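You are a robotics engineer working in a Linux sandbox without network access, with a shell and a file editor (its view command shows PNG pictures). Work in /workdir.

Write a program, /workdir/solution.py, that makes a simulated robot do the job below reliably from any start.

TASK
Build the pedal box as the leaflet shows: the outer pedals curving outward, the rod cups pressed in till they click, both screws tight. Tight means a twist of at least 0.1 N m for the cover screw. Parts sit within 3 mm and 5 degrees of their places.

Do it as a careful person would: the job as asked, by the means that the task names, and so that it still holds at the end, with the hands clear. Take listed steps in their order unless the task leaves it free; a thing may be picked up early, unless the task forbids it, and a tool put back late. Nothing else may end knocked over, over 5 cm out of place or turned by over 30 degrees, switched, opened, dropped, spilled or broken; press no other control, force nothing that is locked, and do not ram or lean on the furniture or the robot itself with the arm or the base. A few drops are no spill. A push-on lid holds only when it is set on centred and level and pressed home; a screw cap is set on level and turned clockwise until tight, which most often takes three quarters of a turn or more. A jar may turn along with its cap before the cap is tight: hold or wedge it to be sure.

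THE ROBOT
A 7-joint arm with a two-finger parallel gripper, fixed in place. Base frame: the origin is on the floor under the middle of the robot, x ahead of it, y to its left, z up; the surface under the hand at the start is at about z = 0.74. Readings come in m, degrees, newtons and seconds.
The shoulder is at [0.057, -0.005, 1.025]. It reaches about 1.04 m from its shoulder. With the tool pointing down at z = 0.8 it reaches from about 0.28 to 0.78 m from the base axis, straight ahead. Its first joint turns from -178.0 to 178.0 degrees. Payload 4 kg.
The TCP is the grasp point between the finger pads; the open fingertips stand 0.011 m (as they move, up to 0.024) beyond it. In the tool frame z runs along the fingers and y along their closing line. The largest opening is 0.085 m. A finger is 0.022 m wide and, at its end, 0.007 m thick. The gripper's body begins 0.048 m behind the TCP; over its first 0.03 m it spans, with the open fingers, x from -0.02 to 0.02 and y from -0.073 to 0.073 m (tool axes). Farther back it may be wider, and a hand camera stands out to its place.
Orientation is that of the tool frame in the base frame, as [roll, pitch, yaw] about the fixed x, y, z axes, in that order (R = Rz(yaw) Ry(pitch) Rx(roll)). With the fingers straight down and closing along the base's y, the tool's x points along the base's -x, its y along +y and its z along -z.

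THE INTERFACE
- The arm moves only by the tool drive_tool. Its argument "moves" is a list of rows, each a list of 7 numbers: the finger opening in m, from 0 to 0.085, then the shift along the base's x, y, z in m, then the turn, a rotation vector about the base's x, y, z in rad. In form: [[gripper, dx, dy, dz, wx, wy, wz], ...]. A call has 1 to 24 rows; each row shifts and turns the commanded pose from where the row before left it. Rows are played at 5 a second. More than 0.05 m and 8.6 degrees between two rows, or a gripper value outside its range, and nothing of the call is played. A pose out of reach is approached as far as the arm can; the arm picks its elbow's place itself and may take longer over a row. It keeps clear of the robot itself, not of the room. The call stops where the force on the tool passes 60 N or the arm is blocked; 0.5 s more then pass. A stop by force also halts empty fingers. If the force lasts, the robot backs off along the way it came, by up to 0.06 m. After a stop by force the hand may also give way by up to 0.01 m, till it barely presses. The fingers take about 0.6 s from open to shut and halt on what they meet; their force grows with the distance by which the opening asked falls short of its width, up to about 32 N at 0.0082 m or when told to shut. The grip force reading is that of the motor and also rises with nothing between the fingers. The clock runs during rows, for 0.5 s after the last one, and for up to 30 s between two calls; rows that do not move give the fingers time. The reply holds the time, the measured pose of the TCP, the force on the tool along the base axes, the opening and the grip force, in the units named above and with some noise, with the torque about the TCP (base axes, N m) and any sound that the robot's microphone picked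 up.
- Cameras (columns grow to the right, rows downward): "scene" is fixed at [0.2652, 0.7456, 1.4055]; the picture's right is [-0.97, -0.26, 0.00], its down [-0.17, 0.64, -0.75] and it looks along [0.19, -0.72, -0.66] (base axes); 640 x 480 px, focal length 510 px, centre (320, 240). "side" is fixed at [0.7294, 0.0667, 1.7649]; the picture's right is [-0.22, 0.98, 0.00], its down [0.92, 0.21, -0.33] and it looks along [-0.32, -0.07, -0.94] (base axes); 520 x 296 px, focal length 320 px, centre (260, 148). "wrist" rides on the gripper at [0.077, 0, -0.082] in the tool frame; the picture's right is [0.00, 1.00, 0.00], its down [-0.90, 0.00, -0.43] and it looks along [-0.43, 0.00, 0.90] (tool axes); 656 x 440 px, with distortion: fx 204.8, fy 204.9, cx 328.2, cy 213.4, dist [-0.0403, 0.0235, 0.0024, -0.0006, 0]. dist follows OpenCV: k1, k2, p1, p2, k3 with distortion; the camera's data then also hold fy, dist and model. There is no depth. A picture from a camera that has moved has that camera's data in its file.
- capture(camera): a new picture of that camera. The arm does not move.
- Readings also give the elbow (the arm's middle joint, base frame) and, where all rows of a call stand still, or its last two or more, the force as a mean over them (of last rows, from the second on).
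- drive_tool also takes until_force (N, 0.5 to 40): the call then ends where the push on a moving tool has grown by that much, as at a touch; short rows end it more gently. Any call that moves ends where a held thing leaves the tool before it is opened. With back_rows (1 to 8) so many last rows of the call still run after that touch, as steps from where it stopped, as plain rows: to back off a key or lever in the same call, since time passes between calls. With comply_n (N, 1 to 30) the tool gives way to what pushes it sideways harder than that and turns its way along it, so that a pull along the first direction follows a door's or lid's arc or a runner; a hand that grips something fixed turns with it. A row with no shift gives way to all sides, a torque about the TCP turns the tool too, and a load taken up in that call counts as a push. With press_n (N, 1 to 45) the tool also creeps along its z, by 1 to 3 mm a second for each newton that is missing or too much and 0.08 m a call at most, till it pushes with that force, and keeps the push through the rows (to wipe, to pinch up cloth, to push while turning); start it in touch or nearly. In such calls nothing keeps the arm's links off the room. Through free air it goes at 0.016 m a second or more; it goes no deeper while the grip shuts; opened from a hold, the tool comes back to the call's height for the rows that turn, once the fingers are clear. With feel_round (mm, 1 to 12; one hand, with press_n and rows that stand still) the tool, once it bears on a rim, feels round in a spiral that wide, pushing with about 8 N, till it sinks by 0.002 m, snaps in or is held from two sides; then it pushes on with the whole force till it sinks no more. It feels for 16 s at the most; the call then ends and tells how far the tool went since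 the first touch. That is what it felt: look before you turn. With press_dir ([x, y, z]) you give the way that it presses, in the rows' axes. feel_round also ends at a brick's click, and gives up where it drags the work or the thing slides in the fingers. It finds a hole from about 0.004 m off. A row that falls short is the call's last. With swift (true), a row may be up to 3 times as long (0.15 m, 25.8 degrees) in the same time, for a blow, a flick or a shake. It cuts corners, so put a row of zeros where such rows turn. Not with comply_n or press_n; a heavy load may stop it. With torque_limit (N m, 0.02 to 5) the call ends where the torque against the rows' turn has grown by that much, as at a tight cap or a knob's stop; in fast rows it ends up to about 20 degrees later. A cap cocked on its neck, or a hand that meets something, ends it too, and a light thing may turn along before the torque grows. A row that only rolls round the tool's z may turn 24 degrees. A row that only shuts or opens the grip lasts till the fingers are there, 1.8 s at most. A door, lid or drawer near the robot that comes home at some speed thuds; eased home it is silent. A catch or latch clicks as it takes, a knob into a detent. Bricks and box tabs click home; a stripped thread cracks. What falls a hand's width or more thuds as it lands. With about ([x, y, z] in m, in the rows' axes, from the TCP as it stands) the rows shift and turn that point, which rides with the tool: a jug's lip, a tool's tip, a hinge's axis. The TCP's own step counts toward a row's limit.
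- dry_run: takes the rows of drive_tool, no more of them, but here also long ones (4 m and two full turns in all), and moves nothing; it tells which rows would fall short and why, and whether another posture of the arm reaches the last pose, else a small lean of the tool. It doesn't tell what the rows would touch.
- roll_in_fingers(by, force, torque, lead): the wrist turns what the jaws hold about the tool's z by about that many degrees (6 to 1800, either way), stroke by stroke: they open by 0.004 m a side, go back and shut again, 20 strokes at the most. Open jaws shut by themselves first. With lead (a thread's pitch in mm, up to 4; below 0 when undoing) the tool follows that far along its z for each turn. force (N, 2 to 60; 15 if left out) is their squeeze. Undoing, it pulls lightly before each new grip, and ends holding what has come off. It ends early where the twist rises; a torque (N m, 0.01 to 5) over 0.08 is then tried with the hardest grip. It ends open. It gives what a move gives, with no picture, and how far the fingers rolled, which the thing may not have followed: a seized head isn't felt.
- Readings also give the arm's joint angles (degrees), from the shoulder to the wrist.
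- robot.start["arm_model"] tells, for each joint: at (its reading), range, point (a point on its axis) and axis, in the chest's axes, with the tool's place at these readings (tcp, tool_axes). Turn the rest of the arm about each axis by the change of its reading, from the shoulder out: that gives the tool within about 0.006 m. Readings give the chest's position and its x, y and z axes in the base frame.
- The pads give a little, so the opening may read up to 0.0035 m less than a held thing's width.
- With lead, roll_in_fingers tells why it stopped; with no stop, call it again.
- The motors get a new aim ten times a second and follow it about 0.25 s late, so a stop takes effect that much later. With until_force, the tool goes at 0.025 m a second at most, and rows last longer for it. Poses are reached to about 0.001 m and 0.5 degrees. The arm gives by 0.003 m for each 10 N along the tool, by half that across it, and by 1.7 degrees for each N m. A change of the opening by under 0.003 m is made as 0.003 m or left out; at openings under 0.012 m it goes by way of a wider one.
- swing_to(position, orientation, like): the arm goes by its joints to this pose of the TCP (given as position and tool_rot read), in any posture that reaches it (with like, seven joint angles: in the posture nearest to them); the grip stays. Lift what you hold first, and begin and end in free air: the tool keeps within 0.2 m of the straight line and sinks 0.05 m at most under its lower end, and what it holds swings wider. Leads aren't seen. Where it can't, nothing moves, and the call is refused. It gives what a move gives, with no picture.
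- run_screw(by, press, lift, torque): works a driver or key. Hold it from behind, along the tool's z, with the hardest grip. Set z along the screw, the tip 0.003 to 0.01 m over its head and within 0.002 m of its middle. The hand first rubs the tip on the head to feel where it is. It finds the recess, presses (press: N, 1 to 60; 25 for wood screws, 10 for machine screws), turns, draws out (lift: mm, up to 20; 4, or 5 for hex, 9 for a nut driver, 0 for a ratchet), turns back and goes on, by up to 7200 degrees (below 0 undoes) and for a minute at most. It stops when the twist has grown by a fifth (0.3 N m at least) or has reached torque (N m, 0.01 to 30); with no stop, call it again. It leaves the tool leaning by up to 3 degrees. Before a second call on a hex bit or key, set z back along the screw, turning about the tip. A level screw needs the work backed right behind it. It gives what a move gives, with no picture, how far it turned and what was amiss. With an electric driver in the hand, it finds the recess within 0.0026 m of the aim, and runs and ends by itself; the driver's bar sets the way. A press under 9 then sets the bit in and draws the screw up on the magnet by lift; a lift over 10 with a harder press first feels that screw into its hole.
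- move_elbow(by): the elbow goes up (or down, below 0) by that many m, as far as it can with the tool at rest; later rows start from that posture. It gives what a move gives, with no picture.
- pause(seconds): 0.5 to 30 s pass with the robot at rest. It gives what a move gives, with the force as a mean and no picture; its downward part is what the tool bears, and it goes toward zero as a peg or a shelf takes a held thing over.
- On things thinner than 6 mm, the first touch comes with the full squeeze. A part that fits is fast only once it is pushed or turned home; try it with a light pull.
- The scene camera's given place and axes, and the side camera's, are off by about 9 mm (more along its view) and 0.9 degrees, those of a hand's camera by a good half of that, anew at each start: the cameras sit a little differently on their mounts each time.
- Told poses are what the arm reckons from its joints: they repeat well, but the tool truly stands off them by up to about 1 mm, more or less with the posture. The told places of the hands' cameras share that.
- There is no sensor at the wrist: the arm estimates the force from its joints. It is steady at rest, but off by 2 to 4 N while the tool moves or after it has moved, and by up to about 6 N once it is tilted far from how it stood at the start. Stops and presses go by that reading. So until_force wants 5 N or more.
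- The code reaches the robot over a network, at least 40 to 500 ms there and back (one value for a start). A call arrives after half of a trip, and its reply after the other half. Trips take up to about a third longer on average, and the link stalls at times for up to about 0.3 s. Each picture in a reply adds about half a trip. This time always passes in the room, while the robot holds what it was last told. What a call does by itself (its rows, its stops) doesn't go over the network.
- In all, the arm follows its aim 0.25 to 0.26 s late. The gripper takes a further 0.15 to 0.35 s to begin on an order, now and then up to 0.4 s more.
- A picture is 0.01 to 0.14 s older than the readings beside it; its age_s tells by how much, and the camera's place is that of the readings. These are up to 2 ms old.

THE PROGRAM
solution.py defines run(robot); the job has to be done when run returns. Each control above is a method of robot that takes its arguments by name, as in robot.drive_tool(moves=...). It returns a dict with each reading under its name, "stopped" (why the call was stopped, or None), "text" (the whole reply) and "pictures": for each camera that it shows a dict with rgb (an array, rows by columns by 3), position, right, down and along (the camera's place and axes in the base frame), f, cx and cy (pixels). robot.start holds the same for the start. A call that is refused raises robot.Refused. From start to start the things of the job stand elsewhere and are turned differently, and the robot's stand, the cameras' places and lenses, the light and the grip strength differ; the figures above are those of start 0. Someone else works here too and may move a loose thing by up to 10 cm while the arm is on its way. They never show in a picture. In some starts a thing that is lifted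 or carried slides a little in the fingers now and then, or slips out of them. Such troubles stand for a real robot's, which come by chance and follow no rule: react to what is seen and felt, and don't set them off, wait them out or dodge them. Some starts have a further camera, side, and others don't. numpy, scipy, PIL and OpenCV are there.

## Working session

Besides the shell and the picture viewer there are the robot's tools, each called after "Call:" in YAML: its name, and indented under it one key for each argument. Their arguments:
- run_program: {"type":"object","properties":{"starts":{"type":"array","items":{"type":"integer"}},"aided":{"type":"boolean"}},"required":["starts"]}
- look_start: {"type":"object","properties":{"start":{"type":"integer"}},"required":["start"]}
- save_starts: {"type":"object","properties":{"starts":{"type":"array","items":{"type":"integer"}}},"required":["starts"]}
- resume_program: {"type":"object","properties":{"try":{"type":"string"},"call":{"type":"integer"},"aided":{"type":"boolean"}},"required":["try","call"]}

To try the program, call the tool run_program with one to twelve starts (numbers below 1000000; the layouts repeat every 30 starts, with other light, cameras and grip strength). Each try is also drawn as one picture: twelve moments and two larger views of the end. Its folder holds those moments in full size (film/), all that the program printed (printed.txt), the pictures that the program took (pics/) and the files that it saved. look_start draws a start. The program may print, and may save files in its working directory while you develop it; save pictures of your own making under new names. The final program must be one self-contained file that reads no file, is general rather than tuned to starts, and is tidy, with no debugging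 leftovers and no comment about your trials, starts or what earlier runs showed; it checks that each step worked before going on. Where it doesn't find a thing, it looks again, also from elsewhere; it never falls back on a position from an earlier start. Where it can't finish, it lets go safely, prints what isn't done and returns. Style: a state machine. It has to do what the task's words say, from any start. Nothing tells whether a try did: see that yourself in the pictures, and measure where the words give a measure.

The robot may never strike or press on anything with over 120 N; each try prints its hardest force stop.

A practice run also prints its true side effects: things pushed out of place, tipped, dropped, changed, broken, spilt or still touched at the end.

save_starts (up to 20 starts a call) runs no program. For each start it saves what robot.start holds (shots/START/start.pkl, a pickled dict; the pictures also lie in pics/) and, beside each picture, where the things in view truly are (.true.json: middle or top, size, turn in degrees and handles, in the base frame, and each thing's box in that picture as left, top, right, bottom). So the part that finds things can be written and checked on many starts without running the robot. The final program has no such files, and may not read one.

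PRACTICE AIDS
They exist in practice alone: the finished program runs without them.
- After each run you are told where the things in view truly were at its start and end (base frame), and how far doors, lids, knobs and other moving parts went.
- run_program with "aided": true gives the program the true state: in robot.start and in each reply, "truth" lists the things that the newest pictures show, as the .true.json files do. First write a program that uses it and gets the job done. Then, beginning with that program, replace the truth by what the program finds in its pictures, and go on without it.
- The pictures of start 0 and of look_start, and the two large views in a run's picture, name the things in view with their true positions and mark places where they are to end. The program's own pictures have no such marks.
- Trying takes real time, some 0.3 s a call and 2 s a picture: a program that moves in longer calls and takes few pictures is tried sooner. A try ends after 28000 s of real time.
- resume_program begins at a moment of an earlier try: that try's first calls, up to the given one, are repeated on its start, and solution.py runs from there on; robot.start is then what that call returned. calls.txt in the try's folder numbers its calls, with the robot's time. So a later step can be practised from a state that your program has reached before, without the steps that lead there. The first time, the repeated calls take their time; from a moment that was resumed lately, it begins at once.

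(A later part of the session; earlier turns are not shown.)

View /workdir/tmp/a.png

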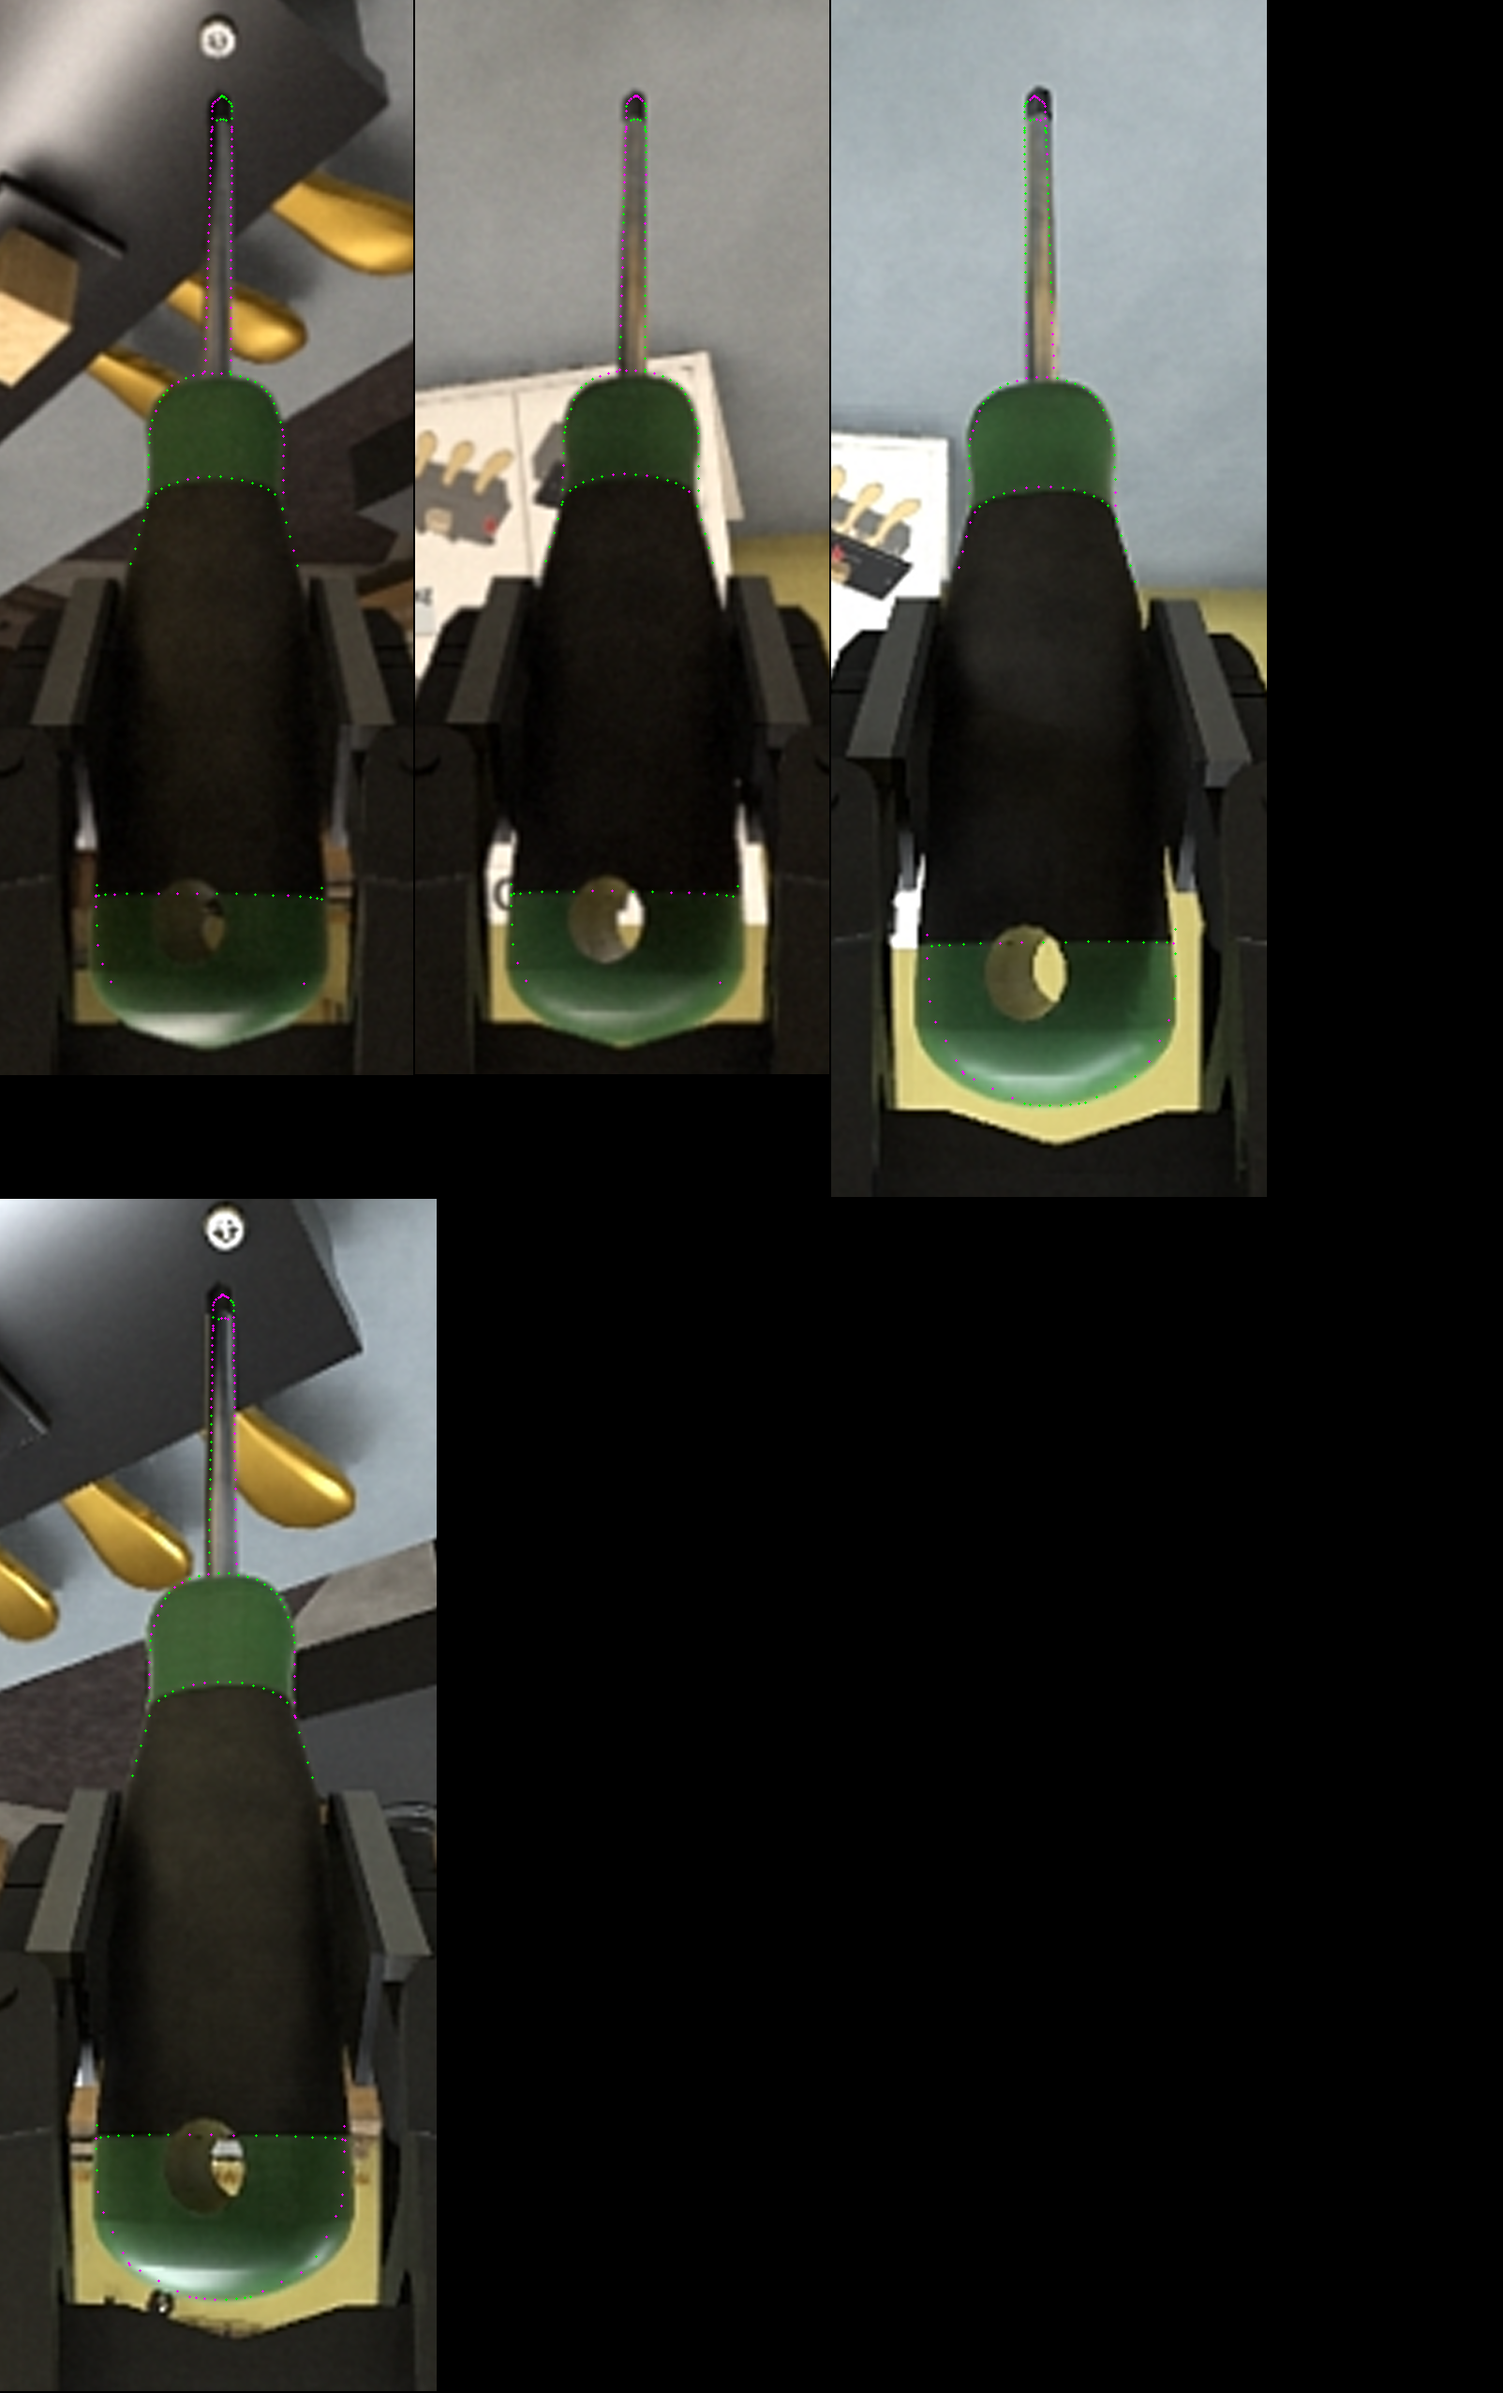

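```bash
cd /workdir; cd dev; wc -l m*.py wrap.py lib.py; ls ../runs | tail -12
```

```text
   159 m0_base.py
   122 m1_cam.py
   161 m2_shapes.py
   132 m3_fit.py
   170 m4_map.py
   235 m5_world.py
   259 m6_plan.py
   101 m7_arm.py
   275 m8_hand.py
   183 m9_job.py
    39 meas.py
    20 mk.py
     6 mkcal.py
    18 mont.py
   124 wrap.py
   115 lib.py
  2119 total
022_start25
022_start26
022_start27
022_start29
023_start1
024_start1
025_start1
026_start1
027_start13
027_start3
027_start4
027_start9
```

```bash
cd /workdir/dev; cat m0_base.py m1_cam.py
```

```text
import contextlib
import copy
import itertools
import math
from dataclasses import dataclass
from functools import cached_property, lru_cache

import cv2
import numpy as np
from scipy import ndimage, optimize
from scipy.spatial import ConvexHull
from scipy.spatial.transform import Rotation

TABLE = 0.74
BENCH = ((0.24, 0.94), (-0.44, 0.68))
X, Y, Z = np.eye(3)


class Trouble(Exception):
    """A step did not come out as it should."""


# ---------------------------------------------------------------- geometry

def unit(v):
    v = np.asarray(v, float)
    return v / np.linalg.norm(v, axis=-1, keepdims=True)


def rot(axis, degrees):
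    return Rotation.from_rotvec(unit(axis) * math.radians(degrees)).as_matrix()


def pose(p=(0, 0, 0), R=np.eye(3)):
    T = np.eye(4)
    T[:3, :3], T[:3, 3] = R, p
    return T


def flat_pose(x, y, yaw, z=TABLE):
    return pose((x, y, z), rot(Z, yaw))


def inv(T):
    return pose(-T[:3, :3].T @ T[:3, 3], T[:3, :3].T)


def apply(T, points):
    return np.asarray(points, float) @ T[:3, :3].T + T[:3, 3]


def shifted(T, by):
    return pose(T[:3, 3] + by, T[:3, :3])


def twist_pose(v):
    """Pose from a shift (first three numbers) and a rotation vector."""
    return pose(v[:3], Rotation.from_rotvec(v[3:]).as_matrix())


def turn_between(A, B):
    """Rotation vector, in base axes, that turns the axes of A into those of B."""
    return Rotation.from_matrix(B[:3, :3] @ A[:3, :3].T).as_rotvec()


def heading(v):
    return math.degrees(math.atan2(v[1], v[0]))


def level(degrees):
    return np.array([math.cos(math.radians(degrees)), math.sin(math.radians(degrees)), 0.0])


def axis_pose(p, yaw, pitch):
    """Pose whose z points along `yaw`, raised by `pitch` from level, and whose y is level."""
    return pose(p, rot(Z, yaw) @ rot(Y, 90 - pitch))


def hand_axes(yaw, lean=0.0):
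    """Tool axes that point down, with the camera behind the hand as seen along `yaw`.
    A positive lean swings the fingertips ahead, which lowers the camera."""
    return rot(Z, yaw) @ rot(Y, -lean) @ np.diag([-1.0, 1.0, -1.0])


# ---------------------------------------------------------------- arm kinematics

class Kinematics:
    """The arm as shoulder, elbow and wrist; good enough to choose among postures."""

    def __init__(self, start):
        model = start["arm_model"]
        points = np.array(model["point"] + [model["tcp"]]) + start["chest position"]
        self.limits = np.array(model["range"], float)
        self.shoulder = np.array([points[0, 0], points[0, 1], points[1, 2]])
        self.upper = np.linalg.norm(points[3] - points[1])
        self.fore = np.linalg.norm(points[5] - points[3])
        self.hand = np.linalg.norm(points[7] - points[5])

    @staticmethod
    def _turns(axis, angles):
        c, s = np.cos(angles), np.sin(angles)
        i, j = (0, 1) if axis == "z" else (2, 0)
        R = np.tile(np.eye(3), (len(angles), 1, 1))
        R[:, i, i], R[:, i, j], R[:, j, i], R[:, j, j] = c, -s, s, c
        return R

    def forward(self, q):
        """Elbows, wrists, TCPs and tool axes for rows of joint angles."""
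        q = np.radians(np.atleast_2d(q))
        R = self._turns("z", q[:, 0]) @ self._turns("y", q[:, 1])
        elbow = self.shoulder + self.upper * R[:, :, 2]
        R = R @ self._turns("z", -q[:, 2]) @ self._turns("y", q[:, 3])
        wrist = elbow + self.fore * R[:, :, 2]
        R = R @ self._turns("z", -q[:, 4]) @ self._turns("y", q[:, 5]) @ self._turns("z", -q[:, 6])
        return elbow, wrist, wrist + self.hand * R[:, :, 2], R * [-1, -1, 1]

    def postures(self, T, swivel=np.radians(np.arange(-70, 71, 10))):
        """Joint angles that reach T: a row for each swivel of the elbow away from straight up, and again with the
        wrist bent the other way."""
        wrist = T[:3, 3] - self.hand * T[:3, 2]
        span = np.linalg.norm(wrist - self.shoulder)
        a, b = self.upper, self.fore
        if not abs(a - b) < span < a + b:
            return None
        along = (wrist - self.shoulder) / span
        up = unit(Z - along * along[2])
        side = np.cross(along, up)
        cos = (a * a + span * span - b * b) / (2 * a * span)
        u = cos * along + math.sqrt(1 - cos * cos) * (np.outer(np.cos(swivel), up) + np.outer(np.sin(swivel), side))
        q = np.zeros((len(swivel), 7))
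        q[:, 0], q[:, 1] = np.arctan2(u[:, 1], u[:, 0]), np.arccos(u[:, 2])
        R = self._turns("z", q[:, 0]) @ self._turns("y", q[:, 1])
        f = np.einsum("nji,nj->ni", R, (along * span - a * u) / b)
        q[:, 2], q[:, 3] = -np.arctan2(f[:, 1], f[:, 0]), np.arccos(f[:, 2].clip(-1, 1))
        R = R @ self._turns("z", -q[:, 2]) @ self._turns("y", q[:, 3])
        M = R.transpose(0, 2, 1) @ (T[:3, :3] * [-1, -1, 1])
        q[:, 4] = -np.arctan2(M[:, 1, 2], M[:, 0, 2])
        q[:, 5] = np.arccos(M[:, 2, 2].clip(-1, 1))
        q[:, 6] = -np.arctan2(M[:, 2, 1], -M[:, 2, 0])
        flipped = q * (1, 1, 1, 1, 1, -1, 1) - np.sign(q) * (0, 0, 0, 0, math.pi, 0, math.pi)
        return np.degrees(np.r_[q, flipped])

    def spare(self, q):
        """How many degrees postures are away from the joints' ends and from a straight elbow or wrist."""
        ends = np.minimum(q - self.limits[:, 0], self.limits[:, 1] - q).min(axis=-1)
        return np.min([ends, q[..., 3] - 12, np.abs(q[..., 5]) - 8], axis=0)

    def best(self, near, *poses, pull=1 / 400):
        """The least strained posture that serves all the poses, not too far from the angles `near`:
        (cost, angles at the first pose), or None."""
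        rows = [self.postures(T) for T in poses]
        if any(q is None for q in rows):
            return None
        q = np.array(rows)
        spare = self.spare(q).min(axis=0) * (np.abs(q - q[0]).max(axis=(0, 2)) < 100)
        swivel = np.tile(np.linspace(-1, 1, q.shape[1] // 2), 2)
        cost = 1.5 * swivel ** 2 + 2 * (np.maximum(0, 25 - spare) / 20) ** 2 + np.abs(q[0] - near).max(axis=1) * pull
        k = np.argmin(np.where(spare > 4, cost, np.inf))
        return (float(cost[k]), q[0, k]) if spare[k] > 4 else None

# ---------------------------------------------------------------- pictures

class Camera:
    """What is known of the hand's camera: the error of its told place, and the table's hue as it sees it."""

    def __init__(self):
        self.correction = np.eye(4)
        self.hue = None


class View:
    """A picture of the hand's camera, with where the tool stood and how wide the fingers were."""

    def __init__(self, camera, data, tool, opening):
        self.camera, self.tool, self.opening = camera, tool, opening
        self.rgb = np.asarray(data["rgb"], np.uint8)
        self.size = self.rgb.shape[:2]
        self.focal = np.array([data["f"], data.get("fy", data["f"])], float)
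        self.centre = np.array([data["cx"], data["cy"]], float) - 0.5
        self.dist = np.array(data.get("dist", np.zeros(5)), float)
        axes = Rotation.from_matrix(np.array([data["right"], data["down"], data["along"]]).T).as_matrix()
        self.told = pose(data["position"], axes)

    @property
    def T(self):
        return self.told @ self.camera.correction

    @property
    def eye(self):
        return self.T[:3, 3]

    def project(self, points):
        local = apply(inv(self.T), points)
        depth = np.maximum(local[..., 2], 1e-4)
        x, y = local[..., 0] / depth, local[..., 1] / depth
        k1, k2, p1, p2, k3 = self.dist
        xx, yy = np.minimum(x * x, 3.0), np.minimum(y * y, 3.0)
        xy, r2 = np.clip(x * y, -3.0, 3.0), np.minimum(xx + yy, 4.0)
        radial = 1 + r2 * (k1 + r2 * (k2 + r2 * k3))
        u = x * radial + 2 * p1 * xy + p2 * (r2 + 2 * xx)
        v = y * radial + p1 * (r2 + 2 * yy) + 2 * p2 * xy
        return np.stack([u, v], axis=-1) * self.focal + self.centre

    def outline(self, shape, T):
        """Mask of the pixels that a shape covers."""
        mask = np.zeros(self.size, np.uint8)
        for solid in shape.solids:
            corners = apply(T, solid.corners)
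            if apply(inv(self.T), corners)[:, 2].min() > 0.004:
                pixels = np.clip(self.project(corners), -2000, 2000)
                cv2.fillConvexPoly(mask, cv2.convexHull((pixels * 16).round().astype(np.int32)), 1, shift=4)
        return mask

    @cached_property
    def open(self):
        """1 where neither the hand nor the picture's rim is in the way."""
        hand = self.outline(hand_shape(round(self.opening * 1000)), self.tool)
        hand[0] = hand[-self.size[0] // 7:] = hand[:, [0, -1]] = 1
        return 1 - cv2.dilate(hand, disc(4))

    def without(self, shape, T):
        """This view with the pixels of a shape left out."""
        view = copy.copy(self)
        view.open = self.open * (1 - cv2.dilate(self.outline(shape, T), disc(3)))
        return view

    def bench_colours(self):
        """Colours of the pixels that look toward the bench."""
        pixels = self.project(bench_grid(0.006, TABLE)).reshape(-1, 2)
        colours = sample(self.rgb, pixels)[sample(self.open, pixels) > 0].astype(float)
        return colours[(colours.min(axis=1) > 55) & (colours.max(axis=1) < 250)]

    @cached_property
    def table_colour(self):
        colours = self.bench_colours() / self.camera.hue
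        levels = colours[np.ptp(colours, axis=1) < 0.06 * colours[:, 1], 1]
        return self.camera.hue * (densest(np.log(levels)[:, None], 0.12)[0] if len(levels) > 20 else 140)

    @cached_property
    def tones(self):
        """The picture in multiples of the table's colour."""
        return self.rgb / self.table_colour.astype(np.float32)

    @cached_property
    def hues(self):
        """A mask for each family of colours."""
        r, g, b = cv2.GaussianBlur(self.tones, (0, 0), 0.6).transpose(2, 0, 1) + 0.01
        plain = np.maximum(np.abs(r - g), np.abs(b - g))
        speck = np.abs(g * 100 / (cv2.medianBlur(np.minimum(g * 100, 255).astype(np.uint8), 25) + 0.5) - 1) > 0.13
        masks = {"table": (plain < 0.075 * g) & (g > 0.58) & (g < 1.25), "black": (g < 0.55) & (plain < 0.12),
                 "red": r > 1.8 * g, "warm": (r > 1.45 * b) & (r > g) & (r < 1.8 * g) & (r > 0.5),
                 "green": (g > 1.2 * r) & (g > b), "pale": (r > 1.065 * b) & (g > 0.5) | (g > 1.5),
                 "lit": (g < 1.25) | (r > 1.45 * b)}
        masks["steel"] = masks["pale"] | speck & (r > 1.02 * b)
        return {hue: (mask * self.open).astype(np.float32) for hue, mask in masks.items()}


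def disc(radius):
    return cv2.getStructuringElement(cv2.MORPH_ELLIPSE, (2 * radius + 1,) * 2)


def sample(image, pixels):
    """Values of an image at fractional pixels; zero outside."""
    flat = np.clip(pixels, -9, 9999).reshape(-1, 2).astype(np.float32)
    if not len(flat):
        return np.zeros(pixels.shape[:-1] + image.shape[2:], image.dtype)
    values = cv2.remap(image, np.resize(flat, (-(-len(flat) // 256), 256, 2)), None, cv2.INTER_LINEAR)
    return values.reshape((-1,) + image.shape[2:])[:len(flat)].reshape(pixels.shape[:-1] + image.shape[2:])


def bench_grid(cell, z):
    """Points over the part of the bench that the arm works on; rows follow x, columns y."""
    xs, ys = (np.arange(low, high, cell) for low, high in BENCH)
    return np.stack(np.meshgrid(xs, ys, [z], indexing="ij"), axis=-1)[:, :, 0]


def densest(logs, width):
    """The most frequent value among rows of logarithms."""
    tries = logs[::max(1, len(logs) // 200)]
    middle = max(tries, key=lambda row: (np.abs(logs - row).max(axis=1) < width).sum())
    return np.exp(logs[np.abs(logs - middle).max(axis=1) < width].mean(axis=0))
```

```bash
cd /workdir/dev; cat m2_shapes.py m3_fit.py
```

```text
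# ---------------------------------------------------------------- shapes of the parts and of the hand

# Colours as multiples of the table's colour.
TONES = {"table": (0.85, 0.85, 0.85), "black": (0.35, 0.32, 0.3), "red": (0.8, 0.2, 0.2), "gold": (1.2, 0.92, 0.35),
         "wood": (1.0, 0.82, 0.55), "brown": (0.6, 0.42, 0.3), "green": (0.38, 0.72, 0.55),
         "lime": (0.6, 0.95, 0.5), "grey": (0.52, 0.48, 0.44), "steel": (0.91, 0.86, 0.78)}
COLOURS = list(TONES)


class Solid:
    """A convex body of one colour, given by its corners in millimetres."""

    def __init__(self, corners, colour):
        corners = np.asarray(corners, float).reshape(-1, 3) / 1000
        hull = ConvexHull(corners)
        self.colour = COLOURS.index(colour)
        self.corners = corners[hull.vertices]
        self.planes = np.unique(hull.equations.round(6), axis=0)
        self.middle = self.corners.mean(axis=0)
        self.radius = np.linalg.norm(self.corners - self.middle, axis=1).max()
        self.triangles = corners[hull.simplices]
        normals = hull.equations[:, :3]
        self.edges = [(*corners[np.intersect1d(hull.simplices[i], hull.simplices[j])], normals[i], normals[j])
                      for i, row in enumerate(hull.neighbors) for j in row
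                      if j > i and normals[i] @ normals[j] < 0.9999]


class Shape:
    """A rigid body made of solids."""

    def __init__(self, *solids):
        self.solids = solids
        self.corners = np.concatenate([solid.corners for solid in solids])
        self.middle = (self.corners.min(axis=0) + self.corners.max(axis=0)) / 2
        self.radius = np.linalg.norm(self.corners - self.middle, axis=1).max()

    @cached_property
    def edge_points(self):
        """Points along the edges: their places, directions, the normals of both faces, and their lengths."""
        rows = []
        for a, b, first, second in (edge for solid in self.solids for edge in solid.edges):
            length = np.linalg.norm(b - a)
            count = math.ceil(length / min(0.003, self.radius / 12))
            rows += [(*(a + (b - a) * (k + 0.5) / count), *unit(b - a), *first, *second, length / count)
                     for k in range(count)]
        return np.split(np.array(rows), [3, 6, 9, 12], axis=1)

    def cloud(self, spacing):
        """Points spread over the surface; `spacing` gives their distance for a place."""
        points = [self.corners]
        for a, b, c in (triangle for solid in self.solids for triangle in solid.triangles):
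            step = min(map(spacing, (a, b, c)))
            n = math.ceil(max(np.linalg.norm([b - a, c - a, c - b], axis=1)) / step)
            u, v = np.array([(i, j) for i in range(n + 1) for j in range(n + 1 - i)]).T / n
            spread = a + np.outer(u, b - a) + np.outer(v, c - a)
            points.append(spread[np.unique(np.floor(spread / step), axis=0, return_index=True)[1]])
        return np.concatenate(points)

    def cast(self, T, eye, rays, depth, colour):
        """Note in `depth` and `colour` where the unit rays from `eye` meet this shape sooner."""
        eye, rays = apply(inv(T), eye), rays @ T[:3, :3]
        for solid in self.solids:
            offset = solid.middle - eye
            near = np.flatnonzero((rays @ offset) ** 2 >= offset @ offset - solid.radius ** 2)
            slope = solid.planes[:, :3] @ rays[near].T + 1e-12
            t = -(solid.planes @ [*eye, 1])[:, None] / slope
            enter = np.where(slope < 0, t, 0).max(axis=0)
            met = (enter < np.where(slope > 0, t, np.inf).min(axis=0)) & (enter < depth[near])
            depth[near[met]], colour[near[met]] = enter[met], solid.colour


def block(xs, ys, zs, colour):
    return Solid([(x, y, z) for x in xs for y in ys for z in zs], colour)


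def lathe(profile, colour, x=0.0, y=0.0):
    """A round body about z, from pairs of height and radius."""
    return Solid([(x + r * math.cos(a), y + r * math.sin(a), z)
                  for z, r in profile for a in np.arange(20) * math.pi / 10], colour)


LANES = (-70, 0, 70)


def box_shape():
    """Origin under the middle of the body; +y points to the green shelf."""
    top = 54.8
    solids = [block((-129.8, 129.8), (-51.7, 51.7), (1, 14.4), "black"), block((-102, 102), (-38.6, 38.6), (14, 14.5), "wood"),
              block((-90, 90), (51.7, 92), (1, 21), "black"), block((-87, 87), (60.8, 91.6), (21, 23.8), "green")]
    for s in (-1, 1):
        solids += [block((s * 102.8, s * 129.8), (-51.7, 51.7), (14, top), "black"),
                   block((s * 102.6, s * 102.8), (-38.8, 38.8), (14, top), "wood"),
                   lathe(((top, 4), (63, 4), (65, 2.8)), "wood", s * 116, s * 33)]
        for xs in ((-102.8, -82.6), (-57.4, -12.6), (12.6, 57.4), (82.6, 102.8)):
            solids += [block(xs, (s * 39, s * 51.7), (14, top), "black"), block(xs, (s * 38.8, s * 39), (14, top), "wood")]
        for x in LANES:
            solids += [block((x + s * 10, x + s * 12.6), (t * 38.8, t * 51.7), (20, 53), "red") for t in (-1, 1)]
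            solids += [block((x + s * 10.6, x + s * 23.9), ys, (14.5, z), "brown")
                       for ys, z in (((4.2, 11.5), 48), ((11.5, 23.5), 32), ((23.5, 30.5), 48))]
    return Shape(*solids)


def pedal_shape(bend):
    """Origin under the pin; +y points to the rear, and the foot curves toward `bend` times +x."""
    def section(y, half, shift):
        return [(bend * shift + s * (half - inset), y, z) for s in (-1, 1) for inset, z in ((2, 0.5), (0, 3.5), (0, 10), (3, 14))]

    foot = [(-83, 9.4, 0), (-100, 10.7, 1), (-120, 14.9, 4.1), (-140, 18.9, 8.4), (-152, 19.3, 11.5), (-160, 15, 13.5), (-166, 7, 15)]
    pin = lathe(((-21, 3), (21, 3)), "steel").corners * 1000
    return Shape(block((-9.1, 9.1), (-83, 42.7), (0.5, 13.2), "gold"), block((-13.3, 13.3), (42.7, 73.2), (0.5, 13.5), "gold"),
                 Solid(pin[:, [2, 1, 0]] + (0, 0, 7), "steel"),
                 *(Solid(section(*a) + section(*b), "gold") for a, b in zip(foot, foot[1:])))


def cover_shape():
    return Shape(block((-134, 134), (-55, 55), (0.3, 14.9), "black"), block((-36, 36), (-25, 25), (14.9, 21), "black"),
                 block((-21.6, 21.6), (-13.8, 13.8), (21, 55.3), "wood"))


def cup_shape():
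    """Origin at the shoulder; the stem points to -z."""
    return Shape(lathe(((0, 8), (1, 9), (14.5, 9), (15.5, 8)), "black"), lathe(((-8.5, 3.4), (-7.5, 4.2), (0, 4.2)), "black"))


def screw_shape():
    """Origin under the head; the shank points to -z."""
    return Shape(lathe(((0, 5.25), (2.5, 5.25), (4.5, 3.2)), "steel"), lathe(((-20, 1.5), (-18, 2.5), (0, 2.5)), "steel"))


def driver_shape():
    """Origin at the tip; +z points to the handle's end."""
    return Shape(lathe(((0, 0.8), (4, 2.6), (13, 2.6)), "black"), lathe(((13, 2.6), (101, 2.6)), "steel"),
                 lathe(((100.5, 7), (103, 11.3), (110, 13), (126, 12.3)), "lime"),
                 lathe(((126, 12.3), (140, 15), (155, 16), (188, 16)), "grey"),
                 lathe(((188, 16), (195, 15), (201, 11), (204, 4)), "lime"))


def fingertip(opening):
    """How far the fingertips stand beyond the TCP."""
    return math.sqrt(0.0575 ** 2 - (opening / 2 - 0.0057) ** 2) - 0.033


@lru_cache(maxsize=None)
def hand_shape(opening_mm):
    face, tip = opening_mm / 2, 1000 * fingertip(opening_mm / 1000)
    elbow = 65 + (opening_mm - 30) * 0.18

    def plate(half, side, outline):
        return Solid([(x, side * y, z) for x in (-half, half) for y, z in outline], "black")

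    solids = [block((-20, 20), (-42, 42), (-105, -51), "black"), lathe(((-150, 38), (-100, 38)), "black"),
              lathe(((-310, 47), (-150, 47)), "black"), block((-55, -31), (-16, 16), (-122, -86), "black"),
              block((65, 100), (-14, 14), (-118, -86), "black"), block((37, 84), (-45, 45), (-172, -148), "black")]
    for side in (-1, 1):
        solids += [plate(11, side, ((face, tip), (face + 7.5, tip), (face + 13.5, tip - 7), (face + 13.5, tip - 38), (face, tip - 38))),
                   plate(14, side, ((face + 2, tip - 38), (face + 13.5, tip - 36), (face + 32, tip - 47), (elbow, -75),
                                    (elbow - 10, -85), (30, -80))),
                   plate(19.5, side, ((face + 1, tip - 46), (face + 13, tip - 46), (22, -64), (6, -60)))]
    return Shape(*solids)


# ---------------------------------------------------------------- fitting shapes to pictures

FLAT = (0.02, 0.02, 0, 0, 0, 0.3)
TUMBLED = (0.005, 0.005, 0.003, 0.3, 0.3, 0.3)
TONE_TABLE = np.array(list(TONES.values()))


def trace(scene, eye, rays):
    """Distance and colour of what the rays meet first among pairs of shape and pose."""
    depth, colour = np.full(len(rays), np.inf), np.zeros(len(rays), int)
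    for shape, T in scene:
        shape.cast(T, eye, rays, depth, colour)
    return depth, colour


class Edges:
    """The borders between colours that a shape should show in a view."""

    def __init__(self, view, shape, T, others):
        self.view = view
        points, along, first, second, length = shape.edge_points
        look = apply(inv(T), view.eye) - points
        front, other = (first * look).sum(axis=1) > 0, (second * look).sum(axis=1) > 0
        keep = (front != other) | (front & ((first * second).sum(axis=1) < 0.5))
        keep[keep] = sample(view.open, view.project(apply(T, points[keep]))) > 0
        points, along, length = points[keep], along[keep] @ T[:3, :3].T, length[keep, 0]
        rays = apply(T, points) - view.eye
        distance = np.linalg.norm(rays, axis=1)
        across = np.cross(rays / distance[:, None], along) + 1e-9
        nudges = np.array([-1.6, -0.15, 0.15, 1.6])[:, None, None] / view.focal[0]
        depth, colour = (v.reshape(4, -1) for v in trace(
            [(shape, T), *others], view.eye, unit(unit(rays) + nudges * unit(across)).reshape(-1, 3)))
        keep = (colour[0] == colour[1]) & (colour[1] != colour[2]) & (colour[2] == colour[3])
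        keep &= depth[1:3].max(axis=0) > distance - 0.0015
        self.points, self.colours = points[keep], colour[1:3, keep]
        self.weight = (length * np.linalg.norm(across, axis=1) * view.focal[0] / distance)[keep]
        world = apply(T, self.points)
        pixels = view.project(world)
        tangent = unit(view.project(world + 1e-4 * along[keep]) - pixels + 1e-12)
        self.normal = tangent[:, ::-1] * (-1, 1)
        self.normal *= np.sign(((view.project(world + 1e-4 * across[keep]) - pixels) * self.normal).sum(axis=1))[:, None]

    def search(self, T, reach):
        """Look up to `reach` pixels across each border for the step between its two colours."""
        pixels = self.view.project(apply(T, self.points))
        offsets = np.arange(-reach - 1, reach + 1.1, 0.5)
        lines = pixels[:, None] + offsets[:, None] * self.normal[:, None]
        tones = sample(self.view.tones, lines)
        change = TONE_TABLE[self.colours[1]] - TONE_TABLE[self.colours[0]]
        change = unit(change - 0.75 * change.mean(axis=1, keepdims=True))
        rise = np.einsum("nkc,nc->nk", tones[:, 2:] - tones[:, :-2], change)
        rise *= sample(self.view.open, lines[:, 1:-1])
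        peaks = (rise[:, 1:-1] >= rise[:, :-2]) & (rise[:, 1:-1] > rise[:, 2:])
        best = np.argmax(peaks * rise[:, 1:-1] * np.exp(-(offsets[2:-2] / (reach + 1)) ** 2), axis=1)
        rows = np.arange(len(best))
        a, b, c = (rise[rows, best + k] for k in range(3))
        self.found = peaks[rows, best] & (b > np.where(np.isin(self.colours, (0, COLOURS.index("steel"))).all(axis=0), 0.014, 0.05))
        offset = offsets[best + 2] + 0.25 * (c - a) / np.maximum(2 * b - a - c, 1e-6) * self.found
        self.target = (pixels * self.normal).sum(axis=1) + offset

    def misses(self, world):
        return (self.view.project(world) * self.normal).sum(axis=-1) - self.target


def borders_of(views, body, T, others):
    """The Edges of pairs of shape and pose that make up one body at T, with their points in the body's frame."""
    borders, scene = [], [(shape, T @ offset) for shape, offset in body]
    for view, (k, (shape, offset)) in itertools.product(views, enumerate(body)):
        edges = Edges(view, *scene[k], [*scene[:k], *scene[k + 1:], *others])
        edges.points = apply(offset, edges.points)
        borders += [edges] * bool(len(edges.points))
    return borders


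def fit(views, shape, T, slack=FLAT, others=(), axes=np.eye(3), reaches=(6, 3, 2), riders=()):
    """Move a shape and its `riders` till their borders lie on those in the pictures. `slack` tells how far it may be
    off along and about `axes`. Gives the pose and the share of the borders that were found there, or None if too few are in view."""
    basis = np.kron(np.eye(2), axes) * slack
    start, middle, state = T, apply(T, shape.middle), np.zeros(6)
    for reach in reaches:
        borders = borders_of(views, [(shape, np.eye(4)), *riders], T, others)
        weight = np.concatenate([edges.weight for edges in borders] + [[]])
        if weight.sum() < 12:
            return T, None
        weight *= min(1, 40 / weight.sum())
        for _ in range(2):
            misses, slopes = [], []
            for edges in borders:
                edges.search(T, reach)
                world = apply(T, edges.points)
                miss = edges.misses(world + 1e-5 * np.eye(4)[:, None, 1:])
                gradient = (miss[1:] - miss[0]).T / 1e-5
                misses.append(miss[0])
                slopes.append(np.c_[gradient, np.cross(world - middle, gradient)] @ basis)
            found = np.concatenate([edges.found for edges in borders])
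            misses, slopes, step = np.concatenate(misses), np.concatenate(slopes), np.zeros(6)
            for scale in np.geomspace(reach / 2, reach / 6, 6):
                trust = found * weight / (1 + ((misses + slopes @ step) / scale) ** 2)
                step = -np.linalg.solve(slopes.T * trust @ slopes + np.eye(6), slopes.T * trust @ misses + state)
            state = state + step
            T = pose(middle) @ twist_pose(basis @ state) @ pose(-middle) @ start
    return T, float(weight[found & (np.abs(misses + slopes @ step) < 1)].sum() / weight.sum())


def calibrate(camera, views, scene):
    """Find the error of the camera's mount, along with the places of shapes that are known to rest on the table."""
    poses = [T for _, T in scene]
    for reach in (6, 4, 3, 2):
        sights = [(k, edges) for k, (shape, _) in enumerate(scene) for view in views
                  if len((edges := Edges(view, shape, poses[k], [(s, T) for (s, _), T in zip(scene, poses) if s is not shape])).points)]
        for k, edges in sights:
            edges.search(poses[k], reach)
        correction = camera.correction

        def misses(x):
            camera.correction = correction @ twist_pose(x[:6])
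            moved = [flat_pose(*v[:2], 0, 0) @ T @ pose(R=T[:3, :3].T @ rot(Z, 57 * v[2]) @ T[:3, :3])
                     for T, v in zip(poses, x[6:].reshape(-1, 3))]
            return moved, np.concatenate([edges.misses(apply(moved[k], edges.points))[edges.found] for k, edges in sights] + [x * 30])

        best = optimize.least_squares(lambda x: misses(x)[1], np.zeros(6 + 3 * len(scene)), loss="cauchy",
                                      f_scale=reach / 5, x_scale=0.001, max_nfev=8)
        poses = misses(best.x)[0]


def nearest(views, T, count):
    """The views that show a place largest."""
    place = T[:3, 3]
    showing = [view for view in views if sample(view.open, view.project(place[None]))[0]]
    return sorted(showing, key=lambda view: np.linalg.norm(view.eye - place))[:count]
```

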